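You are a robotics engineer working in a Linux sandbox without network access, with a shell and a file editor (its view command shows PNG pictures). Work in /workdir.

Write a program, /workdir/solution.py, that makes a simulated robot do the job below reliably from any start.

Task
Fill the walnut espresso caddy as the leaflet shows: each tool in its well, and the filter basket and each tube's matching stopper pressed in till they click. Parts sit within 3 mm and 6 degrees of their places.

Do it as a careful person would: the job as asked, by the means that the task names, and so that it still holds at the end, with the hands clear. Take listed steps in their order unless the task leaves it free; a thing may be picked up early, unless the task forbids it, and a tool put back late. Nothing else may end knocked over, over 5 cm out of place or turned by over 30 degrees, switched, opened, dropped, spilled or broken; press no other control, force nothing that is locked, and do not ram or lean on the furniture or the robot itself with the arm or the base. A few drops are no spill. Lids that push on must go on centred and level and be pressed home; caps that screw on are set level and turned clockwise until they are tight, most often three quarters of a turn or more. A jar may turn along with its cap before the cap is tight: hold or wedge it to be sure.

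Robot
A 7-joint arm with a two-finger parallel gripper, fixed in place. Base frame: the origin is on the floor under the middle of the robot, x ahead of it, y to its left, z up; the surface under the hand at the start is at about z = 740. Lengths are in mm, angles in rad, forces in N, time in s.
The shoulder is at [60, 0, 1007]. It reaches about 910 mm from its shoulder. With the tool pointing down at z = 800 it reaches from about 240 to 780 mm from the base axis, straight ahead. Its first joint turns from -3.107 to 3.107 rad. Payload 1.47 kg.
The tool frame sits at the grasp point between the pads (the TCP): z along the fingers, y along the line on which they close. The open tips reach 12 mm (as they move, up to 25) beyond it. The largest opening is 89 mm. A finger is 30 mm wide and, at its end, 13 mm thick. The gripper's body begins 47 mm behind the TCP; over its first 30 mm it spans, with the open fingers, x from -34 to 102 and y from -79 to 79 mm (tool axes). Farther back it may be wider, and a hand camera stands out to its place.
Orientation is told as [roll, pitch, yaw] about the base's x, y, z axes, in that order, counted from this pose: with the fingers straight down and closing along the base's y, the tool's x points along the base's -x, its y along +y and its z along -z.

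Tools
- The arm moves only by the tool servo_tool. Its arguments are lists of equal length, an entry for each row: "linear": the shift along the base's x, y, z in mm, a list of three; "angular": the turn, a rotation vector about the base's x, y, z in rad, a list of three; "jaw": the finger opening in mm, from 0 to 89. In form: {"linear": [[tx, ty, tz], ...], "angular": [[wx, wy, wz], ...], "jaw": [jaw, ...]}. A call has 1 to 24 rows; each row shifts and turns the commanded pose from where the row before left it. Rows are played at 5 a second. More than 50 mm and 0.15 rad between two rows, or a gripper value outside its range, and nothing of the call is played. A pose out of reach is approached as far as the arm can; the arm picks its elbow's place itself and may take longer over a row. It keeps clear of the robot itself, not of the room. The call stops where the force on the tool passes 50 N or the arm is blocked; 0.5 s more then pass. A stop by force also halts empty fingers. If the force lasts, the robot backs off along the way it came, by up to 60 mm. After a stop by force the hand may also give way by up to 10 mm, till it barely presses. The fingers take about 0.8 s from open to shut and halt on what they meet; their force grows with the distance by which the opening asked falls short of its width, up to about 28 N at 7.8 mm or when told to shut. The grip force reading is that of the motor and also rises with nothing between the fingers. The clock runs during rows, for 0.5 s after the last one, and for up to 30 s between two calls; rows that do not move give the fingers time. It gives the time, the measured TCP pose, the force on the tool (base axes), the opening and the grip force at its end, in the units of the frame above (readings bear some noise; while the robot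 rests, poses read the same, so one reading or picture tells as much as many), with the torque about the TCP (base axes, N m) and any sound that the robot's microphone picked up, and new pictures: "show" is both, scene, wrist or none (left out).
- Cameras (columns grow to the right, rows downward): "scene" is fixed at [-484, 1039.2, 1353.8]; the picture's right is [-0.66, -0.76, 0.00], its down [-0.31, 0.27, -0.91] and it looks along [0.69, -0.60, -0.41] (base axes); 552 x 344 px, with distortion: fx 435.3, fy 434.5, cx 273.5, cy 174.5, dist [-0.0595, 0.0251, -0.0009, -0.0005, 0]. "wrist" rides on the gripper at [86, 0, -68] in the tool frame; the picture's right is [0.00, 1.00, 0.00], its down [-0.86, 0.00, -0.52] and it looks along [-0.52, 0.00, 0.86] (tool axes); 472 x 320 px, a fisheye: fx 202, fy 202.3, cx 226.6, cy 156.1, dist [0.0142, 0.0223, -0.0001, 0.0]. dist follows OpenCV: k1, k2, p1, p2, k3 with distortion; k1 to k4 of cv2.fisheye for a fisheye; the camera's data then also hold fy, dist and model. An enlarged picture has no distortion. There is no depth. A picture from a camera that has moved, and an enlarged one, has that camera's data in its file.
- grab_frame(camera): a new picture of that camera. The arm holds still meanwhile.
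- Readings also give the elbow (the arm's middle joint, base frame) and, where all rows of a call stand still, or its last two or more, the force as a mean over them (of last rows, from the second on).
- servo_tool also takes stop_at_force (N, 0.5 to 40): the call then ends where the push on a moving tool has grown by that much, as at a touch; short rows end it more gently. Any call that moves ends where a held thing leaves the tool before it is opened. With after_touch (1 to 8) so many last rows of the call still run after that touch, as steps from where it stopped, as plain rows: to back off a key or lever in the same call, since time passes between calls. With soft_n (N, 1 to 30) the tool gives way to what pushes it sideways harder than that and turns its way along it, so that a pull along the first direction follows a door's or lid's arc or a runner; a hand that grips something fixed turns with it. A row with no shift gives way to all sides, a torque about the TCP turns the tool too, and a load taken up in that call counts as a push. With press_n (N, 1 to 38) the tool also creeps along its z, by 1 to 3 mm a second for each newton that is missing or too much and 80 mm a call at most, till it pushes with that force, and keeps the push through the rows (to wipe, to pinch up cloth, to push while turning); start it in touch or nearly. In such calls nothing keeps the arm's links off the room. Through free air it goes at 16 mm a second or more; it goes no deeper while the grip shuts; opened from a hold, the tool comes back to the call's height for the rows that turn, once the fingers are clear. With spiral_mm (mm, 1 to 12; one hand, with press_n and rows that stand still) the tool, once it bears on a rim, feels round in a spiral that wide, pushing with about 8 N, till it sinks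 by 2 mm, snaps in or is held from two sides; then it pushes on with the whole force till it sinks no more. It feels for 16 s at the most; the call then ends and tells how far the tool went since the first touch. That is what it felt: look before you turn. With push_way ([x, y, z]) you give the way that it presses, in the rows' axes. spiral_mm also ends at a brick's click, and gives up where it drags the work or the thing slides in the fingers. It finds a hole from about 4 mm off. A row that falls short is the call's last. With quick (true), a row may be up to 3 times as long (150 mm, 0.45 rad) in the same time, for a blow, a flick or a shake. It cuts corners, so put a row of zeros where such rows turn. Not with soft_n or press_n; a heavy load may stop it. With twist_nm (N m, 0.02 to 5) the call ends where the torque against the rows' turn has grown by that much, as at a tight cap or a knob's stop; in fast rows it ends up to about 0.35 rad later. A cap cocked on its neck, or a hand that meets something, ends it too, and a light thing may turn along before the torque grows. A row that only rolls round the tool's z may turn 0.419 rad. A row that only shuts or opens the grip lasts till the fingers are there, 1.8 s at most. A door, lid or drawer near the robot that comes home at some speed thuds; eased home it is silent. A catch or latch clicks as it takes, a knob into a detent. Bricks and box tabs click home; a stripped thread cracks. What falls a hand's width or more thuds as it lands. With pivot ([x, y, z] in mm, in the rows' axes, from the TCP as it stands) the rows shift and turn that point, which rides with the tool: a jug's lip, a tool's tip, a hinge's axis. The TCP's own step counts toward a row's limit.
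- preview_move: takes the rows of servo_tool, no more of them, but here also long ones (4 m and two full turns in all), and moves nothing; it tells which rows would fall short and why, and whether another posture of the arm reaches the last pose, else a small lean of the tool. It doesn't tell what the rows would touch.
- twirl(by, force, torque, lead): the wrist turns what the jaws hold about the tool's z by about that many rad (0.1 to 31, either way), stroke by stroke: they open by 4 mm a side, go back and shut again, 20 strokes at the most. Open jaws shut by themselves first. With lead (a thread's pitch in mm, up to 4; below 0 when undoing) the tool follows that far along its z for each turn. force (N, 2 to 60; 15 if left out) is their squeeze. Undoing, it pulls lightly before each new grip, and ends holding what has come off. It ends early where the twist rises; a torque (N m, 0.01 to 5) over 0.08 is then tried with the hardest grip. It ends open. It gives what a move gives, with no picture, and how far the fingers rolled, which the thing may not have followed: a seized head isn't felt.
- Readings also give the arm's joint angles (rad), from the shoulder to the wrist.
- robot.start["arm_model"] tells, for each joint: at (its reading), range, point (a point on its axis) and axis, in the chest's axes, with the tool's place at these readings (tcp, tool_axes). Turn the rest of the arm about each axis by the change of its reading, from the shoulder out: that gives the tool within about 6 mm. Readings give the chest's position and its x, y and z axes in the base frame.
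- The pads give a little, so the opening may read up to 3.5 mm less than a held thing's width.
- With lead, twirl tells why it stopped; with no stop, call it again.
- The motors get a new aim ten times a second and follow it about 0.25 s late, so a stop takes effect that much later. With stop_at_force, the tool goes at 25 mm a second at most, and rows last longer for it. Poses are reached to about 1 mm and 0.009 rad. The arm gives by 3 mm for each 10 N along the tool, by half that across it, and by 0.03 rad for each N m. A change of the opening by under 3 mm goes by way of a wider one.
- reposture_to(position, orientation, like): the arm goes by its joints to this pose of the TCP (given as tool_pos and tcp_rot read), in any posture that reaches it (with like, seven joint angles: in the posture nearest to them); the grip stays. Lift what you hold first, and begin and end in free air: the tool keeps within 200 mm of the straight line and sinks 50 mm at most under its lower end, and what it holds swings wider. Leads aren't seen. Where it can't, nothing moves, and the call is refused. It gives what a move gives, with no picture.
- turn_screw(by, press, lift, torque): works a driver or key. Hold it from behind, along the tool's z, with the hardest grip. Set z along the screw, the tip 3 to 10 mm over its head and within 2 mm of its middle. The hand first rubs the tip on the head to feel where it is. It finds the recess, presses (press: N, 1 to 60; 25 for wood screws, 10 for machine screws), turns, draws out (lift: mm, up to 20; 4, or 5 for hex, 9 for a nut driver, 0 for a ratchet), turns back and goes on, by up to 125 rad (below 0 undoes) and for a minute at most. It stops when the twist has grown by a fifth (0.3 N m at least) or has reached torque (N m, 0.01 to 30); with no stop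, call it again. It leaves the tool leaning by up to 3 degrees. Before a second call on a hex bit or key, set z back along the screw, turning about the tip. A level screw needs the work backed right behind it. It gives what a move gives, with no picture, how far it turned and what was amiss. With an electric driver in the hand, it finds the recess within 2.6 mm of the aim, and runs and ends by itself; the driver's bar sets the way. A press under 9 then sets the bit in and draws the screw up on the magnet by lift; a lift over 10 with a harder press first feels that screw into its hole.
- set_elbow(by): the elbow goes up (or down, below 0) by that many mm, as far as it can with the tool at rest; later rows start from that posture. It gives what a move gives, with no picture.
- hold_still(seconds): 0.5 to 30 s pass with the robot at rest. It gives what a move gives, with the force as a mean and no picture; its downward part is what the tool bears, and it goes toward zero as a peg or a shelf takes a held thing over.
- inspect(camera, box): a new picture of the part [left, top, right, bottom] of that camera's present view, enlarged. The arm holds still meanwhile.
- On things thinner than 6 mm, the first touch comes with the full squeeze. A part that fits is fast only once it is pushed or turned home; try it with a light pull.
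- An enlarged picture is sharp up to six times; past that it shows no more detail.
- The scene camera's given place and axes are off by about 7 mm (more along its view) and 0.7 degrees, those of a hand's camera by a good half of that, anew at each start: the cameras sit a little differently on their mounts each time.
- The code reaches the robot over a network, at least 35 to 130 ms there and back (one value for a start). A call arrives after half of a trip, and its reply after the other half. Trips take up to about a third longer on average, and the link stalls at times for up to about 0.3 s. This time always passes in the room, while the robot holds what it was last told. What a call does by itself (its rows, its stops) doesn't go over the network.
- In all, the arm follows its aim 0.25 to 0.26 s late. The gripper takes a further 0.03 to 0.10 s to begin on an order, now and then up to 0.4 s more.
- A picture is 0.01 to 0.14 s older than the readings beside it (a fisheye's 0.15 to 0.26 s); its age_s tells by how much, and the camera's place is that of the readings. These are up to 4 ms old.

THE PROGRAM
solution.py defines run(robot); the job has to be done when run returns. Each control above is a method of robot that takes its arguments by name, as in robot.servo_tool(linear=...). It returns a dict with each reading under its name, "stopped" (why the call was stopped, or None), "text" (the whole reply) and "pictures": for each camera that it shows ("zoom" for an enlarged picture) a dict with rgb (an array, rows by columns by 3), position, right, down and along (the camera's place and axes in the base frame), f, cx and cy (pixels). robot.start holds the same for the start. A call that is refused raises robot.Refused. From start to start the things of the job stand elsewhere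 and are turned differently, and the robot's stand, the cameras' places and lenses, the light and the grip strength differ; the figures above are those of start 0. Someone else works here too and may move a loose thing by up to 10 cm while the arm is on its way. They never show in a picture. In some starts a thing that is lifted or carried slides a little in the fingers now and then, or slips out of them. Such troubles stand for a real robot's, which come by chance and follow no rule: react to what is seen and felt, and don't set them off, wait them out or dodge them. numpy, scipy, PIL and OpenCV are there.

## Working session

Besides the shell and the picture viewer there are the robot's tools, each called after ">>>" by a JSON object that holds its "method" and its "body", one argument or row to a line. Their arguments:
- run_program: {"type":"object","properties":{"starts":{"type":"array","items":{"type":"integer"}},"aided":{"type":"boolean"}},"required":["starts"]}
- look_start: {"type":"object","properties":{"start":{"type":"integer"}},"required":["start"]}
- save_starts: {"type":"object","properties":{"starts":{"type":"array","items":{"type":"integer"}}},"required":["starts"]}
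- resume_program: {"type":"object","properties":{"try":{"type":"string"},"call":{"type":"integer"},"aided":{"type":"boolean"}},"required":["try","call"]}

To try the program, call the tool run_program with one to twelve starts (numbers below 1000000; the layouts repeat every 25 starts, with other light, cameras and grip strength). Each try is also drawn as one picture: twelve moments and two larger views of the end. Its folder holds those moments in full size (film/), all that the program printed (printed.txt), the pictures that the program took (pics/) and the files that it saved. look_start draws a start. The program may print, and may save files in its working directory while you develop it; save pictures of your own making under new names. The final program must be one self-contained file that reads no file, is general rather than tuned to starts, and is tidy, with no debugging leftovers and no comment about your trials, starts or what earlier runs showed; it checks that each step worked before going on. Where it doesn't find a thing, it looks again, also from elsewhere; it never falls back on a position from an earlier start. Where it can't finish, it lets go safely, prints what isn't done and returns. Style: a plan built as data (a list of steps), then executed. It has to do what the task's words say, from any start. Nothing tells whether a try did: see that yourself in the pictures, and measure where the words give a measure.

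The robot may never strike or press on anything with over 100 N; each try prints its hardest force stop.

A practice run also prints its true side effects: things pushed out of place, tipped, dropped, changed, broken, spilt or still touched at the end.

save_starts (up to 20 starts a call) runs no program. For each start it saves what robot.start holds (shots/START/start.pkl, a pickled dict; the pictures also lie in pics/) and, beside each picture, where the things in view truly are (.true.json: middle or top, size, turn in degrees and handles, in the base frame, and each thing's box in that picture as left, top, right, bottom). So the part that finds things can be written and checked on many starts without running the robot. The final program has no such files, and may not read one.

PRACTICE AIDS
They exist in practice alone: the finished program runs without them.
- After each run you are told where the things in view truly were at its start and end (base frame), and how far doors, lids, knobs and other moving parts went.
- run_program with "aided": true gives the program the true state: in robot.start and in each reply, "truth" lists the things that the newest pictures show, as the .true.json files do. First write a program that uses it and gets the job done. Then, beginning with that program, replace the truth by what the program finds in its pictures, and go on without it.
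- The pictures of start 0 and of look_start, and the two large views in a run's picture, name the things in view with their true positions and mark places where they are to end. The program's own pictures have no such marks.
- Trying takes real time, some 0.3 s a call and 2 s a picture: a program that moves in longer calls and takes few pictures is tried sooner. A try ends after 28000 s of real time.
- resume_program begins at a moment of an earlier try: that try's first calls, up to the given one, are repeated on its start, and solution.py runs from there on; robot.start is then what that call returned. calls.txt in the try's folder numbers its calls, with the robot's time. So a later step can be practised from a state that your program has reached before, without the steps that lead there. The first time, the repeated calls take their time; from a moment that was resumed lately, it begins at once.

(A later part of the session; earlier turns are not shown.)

>>> {"method": "run_program", "body": {
  "starts": [373,374,375,376,377,378,379,380,381,382,383,384]
}}

```text
start 373: the program ran to its end; ended at 1131 s after 625 calls; force stops 0; side effects: none; picture: runs/032_start373/film.png
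truly, at the start (base frame, mm): yellow bean tube middle [351.0, 593.0, 782.0], turned 5.0 degrees; red bean tube middle [504.0, 335.0, 794.0], turned 103.0 degrees; teal bean tube middle [700.0, 164.0, 794.0], turned 82.0 degrees; basket brush middle [660.0, 243.0, 806.0], turned -45.0 degrees; black dosing cup middle [546.0, 455.0, 777.0], turned -129.0 degrees; shot glass middle [181.0, 316.0, 774.0], turned -149.0 degrees; shot glass middle [844.0, 38.0, 780.0], turned -36.0 degrees; coffee tamper middle [291.0, 265.0, 789.0], turned -124.0 degrees; copper coffee leveller middle [346.0, 330.0, 769.0], turned -110.0 degrees; portafilter middle [753.0, 15.0, 769.0], turned -45.0 degrees; yellow tube stopper middle [224.0, 470.0, 750.0], turned -77.0 degrees; red tube stopper middle [402.0, 427.0, 762.0], turned -15.0 degrees; teal tube stopper middle [250.0, 346.0, 762.0], turned 169.0 degrees; filter basket middle [661.0, -18.0, 765.0], turned -26.0 degrees; walnut espresso caddy middle [503.0, 164.0, 774.0], turned -45.0 degrees; espresso caddy board middle [547.0, 207.0, 756.0], turned -45.0 degrees
truly, at the end (base frame, mm): yellow bean tube middle [495.0, 234.0, 800.0], turned -128.0 degrees; red bean tube middle [440.0, 291.0, 800.0], turned 117.0 degrees; teal bean tube middle [467.0, 263.0, 800.0], turned 9.0 degrees; basket brush middle [519.0, 204.0, 812.0], turned 36.0 degrees; black dosing cup middle [552.0, 172.0, 791.0], turned 111.0 degrees; shot glass middle [626.0, 97.0, 794.0], turned 106.0 degrees; shot glass middle [591.0, 132.0, 794.0], turned 96.0 degrees; coffee tamper middle [390.0, 227.0, 807.0], turned -109.0 degrees; copper coffee leveller middle [439.0, 179.0, 787.0], turned 6.0 degrees; portafilter middle [524.0, 94.0, 789.0],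 turned -45.0 degrees; yellow tube stopper middle [495.0, 234.0, 845.0], turned -103.0 degrees; red tube stopper middle [440.0, 291.0, 845.0], turned -31.0 degrees; teal tube stopper middle [467.0, 263.0, 845.0], turned -56.0 degrees; filter basket middle [561.0, 56.0, 792.0], turned 19.0 degrees; walnut espresso caddy middle [503.0, 164.0, 774.0], turned -45.0 degrees; espresso caddy board middle [547.0, 207.0, 756.0], turned -45.0 degrees
yellow stopper: the fingers did not shut on it
The caddy is filled.

start 374: the program ran to its end; ended at 1299 s after 669 calls; force stops 0; side effects: none; picture: runs/032_start374/film.png
truly, at the start (base frame, mm): yellow bean tube middle [422.0, 574.0, 794.0], turned 26.0 degrees; red bean tube middle [269.0, 632.0, 794.0], turned -111.0 degrees; teal bean tube middle [497.0, 547.0, 794.0], turned 113.0 degrees; basket brush middle [589.0, 384.0, 806.0], turned -45.0 degrees; black dosing cup middle [160.0, 610.0, 774.0], turned 31.0 degrees; shot glass middle [316.0, 593.0, 780.0], turned 137.0 degrees; shot glass middle [712.0, 261.0, 780.0], turned -147.0 degrees; coffee tamper middle [235.0, 488.0, 789.0], turned 41.0 degrees; copper coffee leveller middle [291.0, 737.0, 763.0], turned -180.0 degrees; portafilter middle [716.0, 136.0, 768.0], turned -38.0 degrees; yellow tube stopper middle [299.0, 261.0, 753.0], turned 136.0 degrees; red tube stopper middle [372.0, 710.0, 753.0], turned 155.0 degrees; teal tube stopper middle [262.0, 558.0, 762.0], turned -5.0 degrees; filter basket middle [616.0, 57.0, 765.0], turned 87.0 degrees; walnut espresso caddy middle [432.0, 305.0, 774.0], turned -45.0 degrees; espresso caddy board middle [476.0, 349.0, 756.0], turned -45.0 degrees
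truly, at the end (base frame, mm): yellow bean tube middle [425.0, 376.0, 800.0], turned -57.0 degrees; red bean tube middle [368.0, 432.0, 800.0], turned 85.0 degrees; teal bean tube middle [396.0, 404.0, 800.0], turned -155.0 degrees; basket brush middle [447.0, 345.0, 812.0], turned -129.0 degrees; black dosing cup middle [481.0, 312.0, 791.0], turned -165.0 degrees; shot glass middle [554.0, 238.0, 794.0], turned 27.0 degrees; shot glass middle [519.0, 273.0, 794.0], turned -38.0 degrees; coffee tamper middle [320.0, 369.0, 807.0], turned 128.0 degrees; copper coffee leveller middle [368.0, 320.0, 787.0], turned -51.0 degrees; portafilter middle [452.0, 234.0, 789.0], turned -46.0 degrees; yellow tube stopper middle [425.0, 376.0, 845.0], turned 48.0 degrees; red tube stopper middle [368.0, 432.0, 845.0], turned -75.0 degrees; teal tube stopper middle [396.0, 404.0, 845.0], turned 87.0 degrees; filter basket middle [490.0, 196.0, 792.0], turned 55.0 degrees; walnut espresso caddy middle [432.0, 305.0, 774.0], turned -45.0 degrees; espresso caddy board middle [476.0, 349.0, 756.0], turned -45.0 degrees
The caddy is filled.

start 375: the program ran to its end; ended at 1174 s after 643 calls; force stops 0; side effects: none; picture: runs/032_start375/film.png
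truly, at the start (base frame, mm): yellow bean tube middle [172.0, 447.0, 794.0], turned -52.0 degrees; red bean tube middle [595.0, 197.0, 794.0], turned -5.0 degrees; teal bean tube middle [660.0, 347.0, 752.0], turned 134.0 degrees; basket brush middle [554.0, 278.0, 806.0], turned -45.0 degrees; black dosing cup middle [226.0, 339.0, 781.0], turned 5.0 degrees; shot glass middle [266.0, 531.0, 780.0], turned 178.0 degrees; shot glass middle [554.0, -88.0, 780.0], turned 137.0 degrees; coffee tamper middle [75.0, 457.0, 782.0], turned 102.0 degrees; copper coffee leveller middle [357.0, 434.0, 769.0], turned -33.0 degrees; portafilter middle [712.0, 72.0, 766.0], turned -179.0 degrees; yellow tube stopper middle [160.0, 553.0, 750.0], turned 159.0 degrees; red tube stopper middle [249.0, 610.0, 750.0], turned -23.0 degrees; teal tube stopper middle [460.0, 428.0, 762.0], turned 50.0 degrees; filter basket middle [554.0, 2.0, 765.0], turned -45.0 degrees; walnut espresso caddy middle [397.0, 199.0, 774.0], turned -45.0 degrees; espresso caddy board middle [440.0, 243.0, 756.0], turned -45.0 degrees
truly, at the end (base frame, mm): yellow bean tube middle [390.0, 270.0, 800.0], turned -60.0 degrees; red bean tube middle [333.0, 326.0, 800.0], turned 101.0 degrees; teal bean tube middle [361.0, 298.0, 800.0], turned 132.0 degrees; basket brush middle [412.0, 239.0, 812.0], turned -37.0 degrees; black dosing cup middle [446.0, 207.0, 791.0], turned -125.0 degrees; shot glass middle [486.0, 167.0, 794.0], turned 144.0 degrees; shot glass middle [519.0, 133.0, 794.0], turned 45.0 degrees; coffee tamper middle [284.0, 261.0, 807.0], turned -17.0 degrees; copper coffee leveller middle [333.0, 213.0, 787.0], turned 125.0 degrees; portafilter middle [418.0, 129.0, 789.0],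 turned -45.0 degrees; yellow tube stopper middle [390.0, 270.0, 845.0], turned -21.0 degrees; red tube stopper middle [333.0, 326.0, 845.0], turned 10.0 degrees; teal tube stopper middle [361.0, 298.0, 845.0], turned -7.0 degrees; filter basket middle [456.0, 91.0, 792.0], turned -67.0 degrees; walnut espresso caddy middle [397.0, 199.0, 774.0], turned -45.0 degrees; espresso caddy board middle [441.0, 243.0, 756.0], turned -45.0 degrees
leveller: it is no longer where it was
The caddy is filled.

start 376: the program ran to its end; ended at 1251 s after 650 calls; force stops 0; side effects: none; picture: runs/032_start376/film.png
truly, at the start (base frame, mm): yellow bean tube middle [558.0, 254.0, 794.0], turned -39.0 degrees; red bean tube middle [678.0, 165.0, 794.0], turned 34.0 degrees; teal bean tube middle [559.0, 393.0, 794.0], turned 167.0 degrees; basket brush middle [660.0, 243.0, 806.0], turned -45.0 degrees; black dosing cup middle [307.0, 481.0, 781.0], turned -104.0 degrees; shot glass middle [292.0, 309.0, 780.0], turned -157.0 degrees; shot glass middle [720.0, 305.0, 768.0], turned 17.0 degrees; coffee tamper middle [415.0, 561.0, 789.0], turned -138.0 degrees; copper coffee leveller middle [237.0, 428.0, 769.0], turned -122.0 degrees; portafilter middle [809.0, 70.0, 766.0], turned 166.0 degrees; yellow tube stopper middle [296.0, 209.0, 750.0], turned 172.0 degrees; red tube stopper middle [614.0, 207.0, 762.0], turned 68.0 degrees; teal tube stopper middle [196.0, 368.0, 762.0], turned -147.0 degrees; filter basket middle [677.0, -103.0, 765.0], turned 161.0 degrees; walnut espresso caddy middle [503.0, 164.0, 774.0], turned -45.0 degrees; espresso caddy board middle [547.0, 207.0, 756.0], turned -45.0 degrees
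truly, at the end (base frame, mm): yellow bean tube middle [496.0, 235.0, 800.0], turned -101.0 degrees; red bean tube middle [438.0, 291.0, 800.0], turned -78.0 degrees; teal bean tube middle [468.0, 262.0, 800.0], turned -96.0 degrees; basket brush middle [519.0, 204.0, 812.0], turned 51.0 degrees; black dosing cup middle [551.0, 172.0, 791.0], turned -88.0 degrees; shot glass middle [626.0, 98.0, 794.0], turned -18.0 degrees; shot glass middle [591.0, 131.0, 794.0], turned 124.0 degrees; coffee tamper middle [391.0, 227.0, 807.0], turned -166.0 degrees; copper coffee leveller middle [438.0, 178.0, 787.0], turned -167.0 degrees; portafilter middle [524.0, 94.0, 789.0], turned -45.0 degrees; yellow tube stopper middle [496.0, 235.0, 845.0], turned -48.0 degrees; red tube stopper middle [438.0, 291.0, 845.0], turned 64.0 degrees; teal tube stopper middle [468.0, 262.0, 845.0], turned 109.0 degrees; filter basket middle [561.0, 56.0, 792.0], turned -167.0 degrees; walnut espresso caddy middle [503.0, 164.0, 774.0], turned -45.0 degrees; espresso caddy board middle [547.0, 207.0, 756.0], turned -45.0 degrees
red stopper: it is no longer where it was
portafilter: there is no place to take it to
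The caddy is filled.

start 377: the program ran to its end; ended at 1071 s after 597 calls; force stops 0; side effects: none; picture: runs/032_start377/film.png
truly, at the start (base frame, mm): yellow bean tube middle [260.0, 367.0, 794.0], turned -53.0 degrees; red bean tube middle [426.0, 506.0, 794.0], turned -78.0 degrees; teal bean tube middle [692.0, 382.0, 782.0], turned -139.0 degrees; basket brush middle [695.0, 278.0, 806.0], turned -45.0 degrees; black dosing cup middle [390.0, 623.0, 775.0], turned 84.0 degrees; shot glass middle [357.0, 313.0, 780.0], turned -25.0 degrees; shot glass middle [727.0, 14.0, 780.0], turned 165.0 degrees; coffee tamper middle [193.0, 488.0, 760.0], turned -138.0 degrees; copper coffee leveller middle [299.0, 542.0, 757.0], turned -50.0 degrees; portafilter middle [834.0, 92.0, 766.0], turned -28.0 degrees; yellow tube stopper middle [311.0, 427.0, 762.0], turned 29.0 degrees; red tube stopper middle [498.0, 437.0, 762.0], turned 128.0 degrees; teal tube stopper middle [607.0, 430.0, 762.0], turned -155.0 degrees; filter basket middle [629.0, -44.0, 762.0], turned -30.0 degrees; walnut espresso caddy middle [538.0, 199.0, 774.0], turned -45.0 degrees
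truly, at the end (base frame, mm): yellow bean tube middle [531.0, 269.0, 800.0], turned -84.0 degrees; red bean tube middle [475.0, 326.0, 800.0], turned 15.0 degrees; teal bean tube middle [503.0, 297.0, 800.0], turned -36.0 degrees; basket brush middle [554.0, 240.0, 812.0], turned 8.0 degrees; black dosing cup middle [587.0, 207.0, 791.0], turned 129.0 degrees; shot glass middle [627.0, 167.0, 794.0], turned 155.0 degrees; shot glass middle [661.0, 133.0, 794.0], turned -148.0 degrees; coffee tamper middle [426.0, 262.0, 807.0], turned -52.0 degrees; copper coffee leveller middle [474.0, 214.0, 787.0], turned -76.0 degrees; portafilter middle [559.0, 129.0, 789.0], turned -45.0 degrees; yellow tube stopper middle [531.0, 269.0, 845.0], turned -169.0 degrees; red tube stopper middle [475.0, 326.0, 845.0], turned -69.0 degrees; teal tube stopper middle [503.0, 297.0, 845.0], turned 129.0 degrees; filter basket middle [597.0, 91.0, 792.0], turned -13.0 degrees; walnut espresso caddy middle [538.0, 199.0, 774.0], turned -45.0 degrees; espresso caddy board middle [582.0, 243.0, 756.0], turned -45.0 degrees
The caddy is filled.

start 378: the program ran to its end; ended at 1511 s after 773 calls; force stops 0; side effects: none; picture: runs/032_start378/film.png
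truly, at the start (base frame, mm): yellow bean tube middle [521.0, 539.0, 752.0], turned -45.0 degrees; red bean tube middle [664.0, 161.0, 794.0], turned -51.0 degrees; teal bean tube middle [348.0, 464.0, 794.0], turned -174.0 degrees; basket brush middle [660.0, 243.0, 806.0], turned -45.0 degrees; black dosing cup middle [285.0, 510.0, 776.0], turned 55.0 degrees; shot glass middle [358.0, 594.0, 773.0], turned 65.0 degrees; shot glass middle [763.0, 300.0, 761.0], turned 133.0 degrees; coffee tamper middle [190.0, 439.0, 777.0], turned 109.0 degrees; copper coffee leveller middle [388.0, 380.0, 769.0], turned 49.0 degrees; portafilter middle [835.0, 30.0, 766.0], turned -70.0 degrees; yellow tube stopper middle [432.0, 544.0, 762.0], turned 29.0 degrees; red tube stopper middle [238.0, 249.0, 753.0], turned -44.0 degrees; teal tube stopper middle [242.0, 328.0, 762.0], turned 173.0 degrees; filter basket middle [639.0, -66.0, 765.0], turned 59.0 degrees
truly, at the end (base frame, mm): yellow bean tube middle [495.0, 234.0, 800.0], turned -168.0 degrees; red bean tube middle [439.0, 290.0, 800.0], turned -79.0 degrees; teal bean tube middle [467.0, 263.0, 800.0], turned -175.0 degrees; basket brush middle [518.0, 203.0, 812.0], turned -158.0 degrees; black dosing cup middle [550.0, 171.0, 791.0], turned -96.0 degrees; shot glass middle [624.0, 96.0, 794.0], turned 70.0 degrees; shot glass middle [589.0, 131.0, 794.0], turned 40.0 degrees; coffee tamper middle [390.0, 226.0, 807.0], turned -147.0 degrees; copper coffee leveller middle [437.0, 178.0, 787.0], turned -20.0 degrees; portafilter middle [523.0, 93.0, 789.0], turned -46.0 degrees; yellow tube stopper middle [495.0, 234.0, 845.0], turned -113.0 degrees; red tube stopper middle [439.0, 290.0, 845.0], turned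 59.0 degrees; teal tube stopper middle [467.0, 263.0, 845.0], turned -168.0 degrees; filter basket middle [560.0, 55.0, 792.0], turned 82.0 degrees; walnut espresso caddy middle [502.0, 163.0, 774.0], turned -45.0 degrees; espresso caddy board middle [547.0, 207.0, 756.0], turned -45.0 degrees
The caddy is filled.

start 379: the program ran to its end; ended at 1223 s after 649 calls; force stops 0; side effects: none; picture: runs/032_start379/film.png
truly, at the start (base frame, mm): yellow bean tube middle [577.0, 317.0, 794.0], turned 19.0 degrees; red bean tube middle [515.0, 477.0, 752.0], turned 136.0 degrees; teal bean tube middle [671.0, 276.0, 782.0], turned -160.0 degrees; basket brush middle [624.0, 207.0, 806.0], turned -45.0 degrees; black dosing cup middle [441.0, 368.0, 781.0], turned 46.0 degrees; shot glass middle [386.0, 468.0, 780.0], turned -140.0 degrees; shot glass middle [795.0, 33.0, 780.0], turned 62.0 degrees; coffee tamper middle [263.0, 219.0, 789.0], turned -117.0 degrees; copper coffee leveller middle [354.0, 547.0, 769.0], turned -36.0 degrees; portafilter middle [718.0, -20.0, 769.0], turned -45.0 degrees; yellow tube stopper middle [505.0, 399.0, 762.0], turned 143.0 degrees; red tube stopper middle [264.0, 491.0, 750.0], turned -65.0 degrees; teal tube stopper middle [272.0, 430.0, 762.0], turned -177.0 degrees; filter basket middle [653.0, -93.0, 765.0], turned -68.0 degrees; walnut espresso caddy middle [468.0, 128.0, 774.0], turned -45.0 degrees; espresso caddy board middle [511.0, 172.0, 756.0], turned -45.0 degrees
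truly, at the end (base frame, mm): yellow bean tube middle [460.0, 198.0, 800.0], turned -27.0 degrees; red bean tube middle [404.0, 256.0, 800.0], turned -123.0 degrees; teal bean tube middle [432.0, 227.0, 800.0], turned -94.0 degrees; basket brush middle [483.0, 168.0, 812.0], turned -122.0 degrees; black dosing cup middle [516.0, 136.0, 791.0], turned 152.0 degrees; shot glass middle [591.0, 62.0, 794.0], turned 85.0 degrees; shot glass middle [556.0, 97.0, 794.0], turned 13.0 degrees; coffee tamper middle [355.0, 191.0, 807.0], turned 19.0 degrees; copper coffee leveller middle [403.0, 142.0, 787.0], turned -38.0 degrees; portafilter middle [489.0, 58.0, 789.0], turned -45.0 degrees; yellow tube stopper middle [460.0, 198.0, 845.0], turned 53.0 degrees; red tube stopper middle [404.0, 256.0, 845.0], turned 83.0 degrees; teal tube stopper middle [432.0, 227.0, 845.0], turned -99.0 degrees; filter basket middle [526.0, 21.0, 792.0], turned -17.0 degrees; walnut espresso caddy middle [468.0, 128.0, 774.0], turned -45.0 degrees; espresso caddy board middle [511.0, 172.0, 756.0], turned -45.0 degrees
The caddy is filled.

start 380: the program ran to its end; ended at 1103 s after 599 calls; force stops 0; side effects: none; picture: runs/032_start380/film.png
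truly, at the start (base frame, mm): yellow bean tube middle [420.0, -478.0, 794.0], turned 85.0 degrees; red bean tube middle [365.0, -79.0, 794.0], turned -178.0 degrees; teal bean tube middle [495.0, -270.0, 794.0], turned -164.0 degrees; basket brush middle [538.0, -345.0, 806.0], turned -90.0 degrees; black dosing cup middle [256.0, 29.0, 776.0], turned 113.0 degrees; shot glass middle [505.0, 115.0, 768.0], turned -131.0 degrees; shot glass middle [548.0, -468.0, 780.0], turned -135.0 degrees; coffee tamper middle [452.0, 20.0, 789.0], turned 140.0 degrees; copper coffee leveller middle [261.0, -83.0, 766.0], turned -91.0 degrees; portafilter middle [409.0, -603.0, 766.0], turned -90.0 degrees; yellow tube stopper middle [604.0, -93.0, 753.0], turned 99.0 degrees; red tube stopper middle [381.0, 7.0, 762.0], turned 126.0 degrees; teal tube stopper middle [375.0, 101.0, 752.0], turned 170.0 degrees; filter basket middle [310.0, -622.0, 765.0], turned -61.0 degrees; walnut espresso caddy middle [371.0, -290.0, 774.0], turned -90.0 degrees; espresso caddy board middle [433.0, -290.0, 756.0], turned -90.0 degrees
truly, at the end (base frame, mm): yellow bean tube middle [416.0, -236.0, 800.0], turned 100.0 degrees; red bean tube middle [416.0, -156.0, 800.0], turned -86.0 degrees; teal bean tube middle [416.0, -196.0, 800.0], turned -59.0 degrees; basket brush middle [412.0, -273.0, 812.0], turned -44.0 degrees; black dosing cup middle [411.0, -319.0, 791.0], turned 108.0 degrees; shot glass middle [411.0, -425.0, 794.0], turned 52.0 degrees; shot glass middle [411.0, -375.0, 794.0], turned -73.0 degrees; coffee tamper middle [336.0, -167.0, 807.0], turned -37.0 degrees; copper coffee leveller middle [337.0, -234.0, 787.0], turned -168.0 degrees; portafilter middle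 [337.0, -355.0, 789.0], turned -90.0 degrees; yellow tube stopper middle [416.0, -236.0, 845.0], turned -168.0 degrees; red tube stopper middle [416.0, -156.0, 845.0], turned 43.0 degrees; teal tube stopper middle [416.0, -196.0, 845.0], turned 173.0 degrees; filter basket middle [336.0, -408.0, 792.0], turned 97.0 degrees; walnut espresso caddy middle [371.0, -290.0, 774.0], turned -90.0 degrees; espresso caddy board middle [433.0, -290.0, 756.0], turned -90.0 degrees
The caddy is filled.

start 381: the program ran to its end; ended at 1054 s after 564 calls; force stops 0; side effects: none; picture: runs/032_start381/film.png
truly, at the start (base frame, mm): yellow bean tube middle [658.0, 371.0, 782.0], turned -55.0 degrees; red bean tube middle [233.0, 273.0, 782.0], turned 14.0 degrees; teal bean tube middle [715.0, 179.0, 794.0], turned 43.0 degrees; basket brush middle [554.0, 349.0, 806.0], turned -45.0 degrees; black dosing cup middle [156.0, 608.0, 774.0], turned -159.0 degrees; shot glass middle [185.0, 366.0, 780.0], turned -40.0 degrees; shot glass middle [646.0, 276.0, 780.0], turned -76.0 degrees; coffee tamper middle [365.0, 598.0, 789.0], turned -168.0 degrees; copper coffee leveller middle [223.0, 509.0, 769.0], turned 126.0 degrees; portafilter middle [647.0, 121.0, 769.0], turned -45.0 degrees; yellow tube stopper middle [414.0, 552.0, 762.0], turned 9.0 degrees; red tube stopper middle [484.0, 482.0, 762.0], turned 158.0 degrees; teal tube stopper middle [329.0, 513.0, 762.0], turned 94.0 degrees; filter basket middle [567.0, 20.0, 765.0], turned 92.0 degrees; walnut espresso caddy middle [397.0, 270.0, 774.0], turned -45.0 degrees; espresso caddy board middle [440.0, 313.0, 756.0], turned -45.0 degrees
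truly, at the end (base frame, mm): yellow bean tube middle [390.0, 340.0, 800.0], turned 50.0 degrees; red bean tube middle [332.0, 397.0, 800.0], turned -57.0 degrees; teal bean tube middle [361.0, 369.0, 800.0], turned -101.0 degrees; basket brush middle [412.0, 310.0, 812.0], turned -70.0 degrees; black dosing cup middle [445.0, 277.0, 791.0], turned 50.0 degrees; shot glass middle [520.0, 203.0, 794.0], turned -47.0 degrees; shot glass middle [485.0, 238.0, 794.0], turned -179.0 degrees; coffee tamper middle [284.0, 333.0, 807.0], turned -179.0 degrees; copper coffee leveller middle [333.0, 284.0, 787.0], turned 121.0 degrees; portafilter middle [418.0, 200.0, 789.0], turned -45.0 degrees; yellow tube stopper middle [390.0, 340.0, 845.0], turned -2.0 degrees; red tube stopper middle [332.0, 397.0, 845.0], turned 168.0 degrees; teal tube stopper middle [361.0, 369.0, 845.0], turned -27.0 degrees; filter basket middle [455.0, 162.0, 792.0], turned 68.0 degrees; walnut espresso caddy middle [397.0, 270.0, 774.0], turned -45.0 degrees; espresso caddy board middle [440.0, 313.0, 756.0], turned -45.0 degrees
The caddy is filled.

start 382: the program ran to its end; ended at 1017 s after 570 calls; force stops 0; side effects: none; picture: runs/032_start382/film.png
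truly, at the start (base frame, mm): yellow bean tube middle [661.0, 196.0, 794.0], turned 27.0 degrees; red bean tube middle [387.0, 554.0, 782.0], turned 136.0 degrees; teal bean tube middle [753.0, 86.0, 794.0], turned 153.0 degrees; basket brush middle [589.0, 243.0, 806.0], turned -45.0 degrees; black dosing cup middle [237.0, 261.0, 781.0], turned 30.0 degrees; shot glass middle [171.0, 294.0, 780.0], turned 146.0 degrees; shot glass middle [692.0, 116.0, 780.0], turned -31.0 degrees; coffee tamper middle [411.0, 445.0, 789.0], turned 35.0 degrees; copper coffee leveller middle [185.0, 506.0, 757.0], turned -6.0 degrees; portafilter middle [706.0, -43.0, 766.0], turned -32.0 degrees; yellow tube stopper middle [542.0, 216.0, 762.0], turned 102.0 degrees; red tube stopper middle [313.0, 597.0, 752.0], turned 22.0 degrees; teal tube stopper middle [285.0, 438.0, 762.0], turned -81.0 degrees; filter basket middle [629.0, -112.0, 765.0], turned 49.0 degrees; walnut espresso caddy middle [432.0, 164.0, 774.0], turned -45.0 degrees; espresso caddy board middle [476.0, 207.0, 756.0], turned -45.0 degrees
truly, at the end (base frame, mm): yellow bean tube middle [425.0, 234.0, 800.0], turned -111.0 degrees; red bean tube middle [368.0, 291.0, 800.0], turned 141.0 degrees; teal bean tube middle [397.0, 263.0, 800.0], turned -57.0 degrees; basket brush middle [449.0, 204.0, 812.0], turned -112.0 degrees; black dosing cup middle [481.0, 172.0, 791.0], turned -164.0 degrees; shot glass middle [555.0, 97.0, 794.0], turned -19.0 degrees; shot glass middle [520.0, 132.0, 794.0], turned -112.0 degrees; coffee tamper middle [320.0, 227.0, 807.0], turned 130.0 degrees; copper coffee leveller middle [368.0, 179.0, 787.0], turned 119.0 degrees; portafilter middle [453.0, 94.0, 789.0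], turned -46.0 degrees; yellow tube stopper middle [425.0, 234.0, 845.0], turned 8.0 degrees; red tube stopper middle [368.0, 291.0, 845.0], turned 10.0 degrees; teal tube stopper middle [397.0, 263.0, 845.0], turned 26.0 degrees; filter basket middle [490.0, 56.0, 792.0], turned 158.0 degrees; walnut espresso caddy middle [432.0, 164.0, 774.0], turned -45.0 degrees; espresso caddy board middle [476.0, 207.0, 756.0], turned -45.0 degrees
The caddy is filled.

start 383: the program ran to its end; ended at 1038 s after 568 calls; force stops 0; side effects: none; picture: runs/032_start383/film.png
truly, at the start (base frame, mm): yellow bean tube middle [612.0, 204.0, 794.0], turned -121.0 degrees; red bean tube middle [190.0, 308.0, 794.0], turned 154.0 degrees; teal bean tube middle [506.0, 361.0, 794.0], turned 61.0 degrees; basket brush middle [554.0, 278.0, 806.0], turned -45.0 degrees; black dosing cup middle [367.0, 446.0, 781.0], turned 54.0 degrees; shot glass middle [111.0, 484.0, 773.0], turned 78.0 degrees; shot glass middle [651.0, 294.0, 768.0], turned -126.0 degrees; coffee tamper middle [413.0, 354.0, 789.0], turned 28.0 degrees; copper coffee leveller middle [269.0, 442.0, 769.0], turned -135.0 degrees; portafilter middle [717.0, -12.0, 758.0], turned -64.0 degrees; yellow tube stopper middle [230.0, 626.0, 750.0], turned 114.0 degrees; red tube stopper middle [389.0, 515.0, 762.0], turned -81.0 degrees; teal tube stopper middle [252.0, 342.0, 762.0], turned 53.0 degrees; filter basket middle [590.0, -60.0, 765.0], turned 12.0 degrees; walnut espresso caddy middle [397.0, 199.0, 774.0], turned -45.0 degrees
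truly, at the end (base frame, mm): yellow bean tube middle [389.0, 269.0, 800.0], turned -73.0 degrees; red bean tube middle [333.0, 326.0, 800.0], turned -141.0 degrees; teal bean tube middle [361.0, 298.0, 800.0], turned -151.0 degrees; basket brush middle [413.0, 240.0, 812.0], turned -12.0 degrees; black dosing cup middle [445.0, 206.0, 791.0], turned 74.0 degrees; shot glass middle [519.0, 133.0, 794.0], turned -100.0 degrees; shot glass middle [485.0, 168.0, 794.0], turned 131.0 degrees; coffee tamper middle [284.0, 262.0, 807.0], turned 17.0 degrees; copper coffee leveller middle [332.0, 214.0, 787.0], turned 171.0 degrees; portafilter middle [418.0, 129.0, 789.0], turned -46.0 degrees; yellow tube stopper middle [389.0, 269.0, 845.0], turned 97.0 degrees; red tube stopper middle [333.0, 326.0, 845.0], turned 128.0 degrees; teal tube stopper middle [361.0, 298.0, 845.0], turned -126.0 degrees; filter basket middle [455.0, 91.0, 792.0], turned 175.0 degrees; walnut espresso caddy middle [397.0, 199.0, 774.0], turned -45.0 degrees; espresso caddy board middle [440.0, 243.0, 756.0], turned -45.0 degrees
The caddy is filled.

start 384: the program ran to its end; ended at 1206 s after 645 calls; force stops 0; side effects: none; picture: runs/032_start384/film.png
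truly, at the start (base frame, mm): yellow bean tube middle [313.0, 122.0, 782.0], turned -49.0 degrees; red bean tube middle [575.0, 387.0, 774.0], turned -144.0 degrees; teal bean tube middle [379.0, 450.0, 794.0], turned -118.0 degrees; basket brush middle [624.0, 207.0, 806.0], turned -45.0 degrees; black dosing cup middle [246.0, 376.0, 781.0], turned 71.0 degrees; shot glass middle [348.0, 339.0, 780.0], turned -129.0 degrees; shot glass middle [741.0, 247.0, 761.0], turned -43.0 degrees; coffee tamper middle [198.0, 279.0, 789.0], turned 26.0 degrees; copper coffee leveller middle [262.0, 508.0, 757.0], turned 63.0 degrees; portafilter middle [717.0, 48.0, 766.0], turned -136.0 degrees; yellow tube stopper middle [440.0, 353.0, 762.0], turned -14.0 degrees; red tube stopper middle [182.0, 417.0, 750.0], turned -172.0 degrees; teal tube stopper middle [497.0, 272.0, 762.0], turned 142.0 degrees; filter basket middle [650.0, -78.0, 765.0], turned -128.0 degrees
truly, at the end (base frame, mm): yellow bean tube middle [460.0, 199.0, 800.0], turned -114.0 degrees; red bean tube middle [404.0, 256.0, 800.0], turned 144.0 degrees; teal bean tube middle [432.0, 227.0, 800.0], turned -5.0 degrees; basket brush middle [484.0, 169.0, 812.0], turned -40.0 degrees; black dosing cup middle [517.0, 136.0, 791.0], turned -125.0 degrees; shot glass middle [590.0, 62.0, 794.0], turned 85.0 degrees; shot glass middle [556.0, 96.0, 794.0], turned -130.0 degrees; coffee tamper middle [355.0, 192.0, 807.0], turned -73.0 degrees; copper coffee leveller middle [403.0, 143.0, 787.0], turned -180.0 degrees; portafilter middle [489.0, 58.0, 789.0], turned -45.0 degrees; yellow tube stopper middle [460.0, 199.0, 845.0], turned -65.0 degrees; red tube stopper middle [404.0, 256.0, 845.0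], turned 159.0 degrees; teal tube stopper middle [432.0, 227.0, 845.0], turned 58.0 degrees; filter basket middle [526.0, 20.0, 792.0], turned -25.0 degrees; walnut espresso caddy middle [468.0, 128.0, 774.0], turned -45.0 degrees; espresso caddy board middle [511.0, 172.0, 756.0], turned -45.0 degrees
The caddy is filled.
```

```bash
cd /workdir; cmp solution.py final_030.py && echo same; cmp solution.py runs/032_start384/solution.py && echo as-run; cat runs/03[012]_*/printed.txt | sed 's/^[a-z ]*: //' | sort | uniq -c; grep -l "slipped\|left the tool" runs/03[012]_*/printed.txt; grep -n "open(\|pickle\|truth\|import \|print(" solution.py; grep -n -i "#.*\(trial\|start [0-9]\|earlier run\|debug\|todo\)" solution.py; wc -l solution.py
```

```text
same
as-run
     36 The caddy is filled.
      9 it is no longer where it was
      2 it slipped out of the fingers
      2 the fingers did not shut on it
      3 the held thing left the tool; the commanded pose is now the measured one
      1 there is no place to take it to
runs/031_start361/printed.txt
runs/031_start366/printed.txt
runs/031_start371/printed.txt
runs/031_start372/printed.txt
7:from contextlib import suppress
8:from dataclasses import dataclass, replace
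9:from itertools import cycle, product
11:import cv2
12:import numpy as np
13:from scipy.spatial.transform import Rotation
1654:                print(f"{name}: {trouble}")
1721:            print(f"{' '.join(step)}: {trouble}")
1726:    print(f"Not done: {', '.join(left)}." if left else "The caddy is filled.")
1726 solution.py
```

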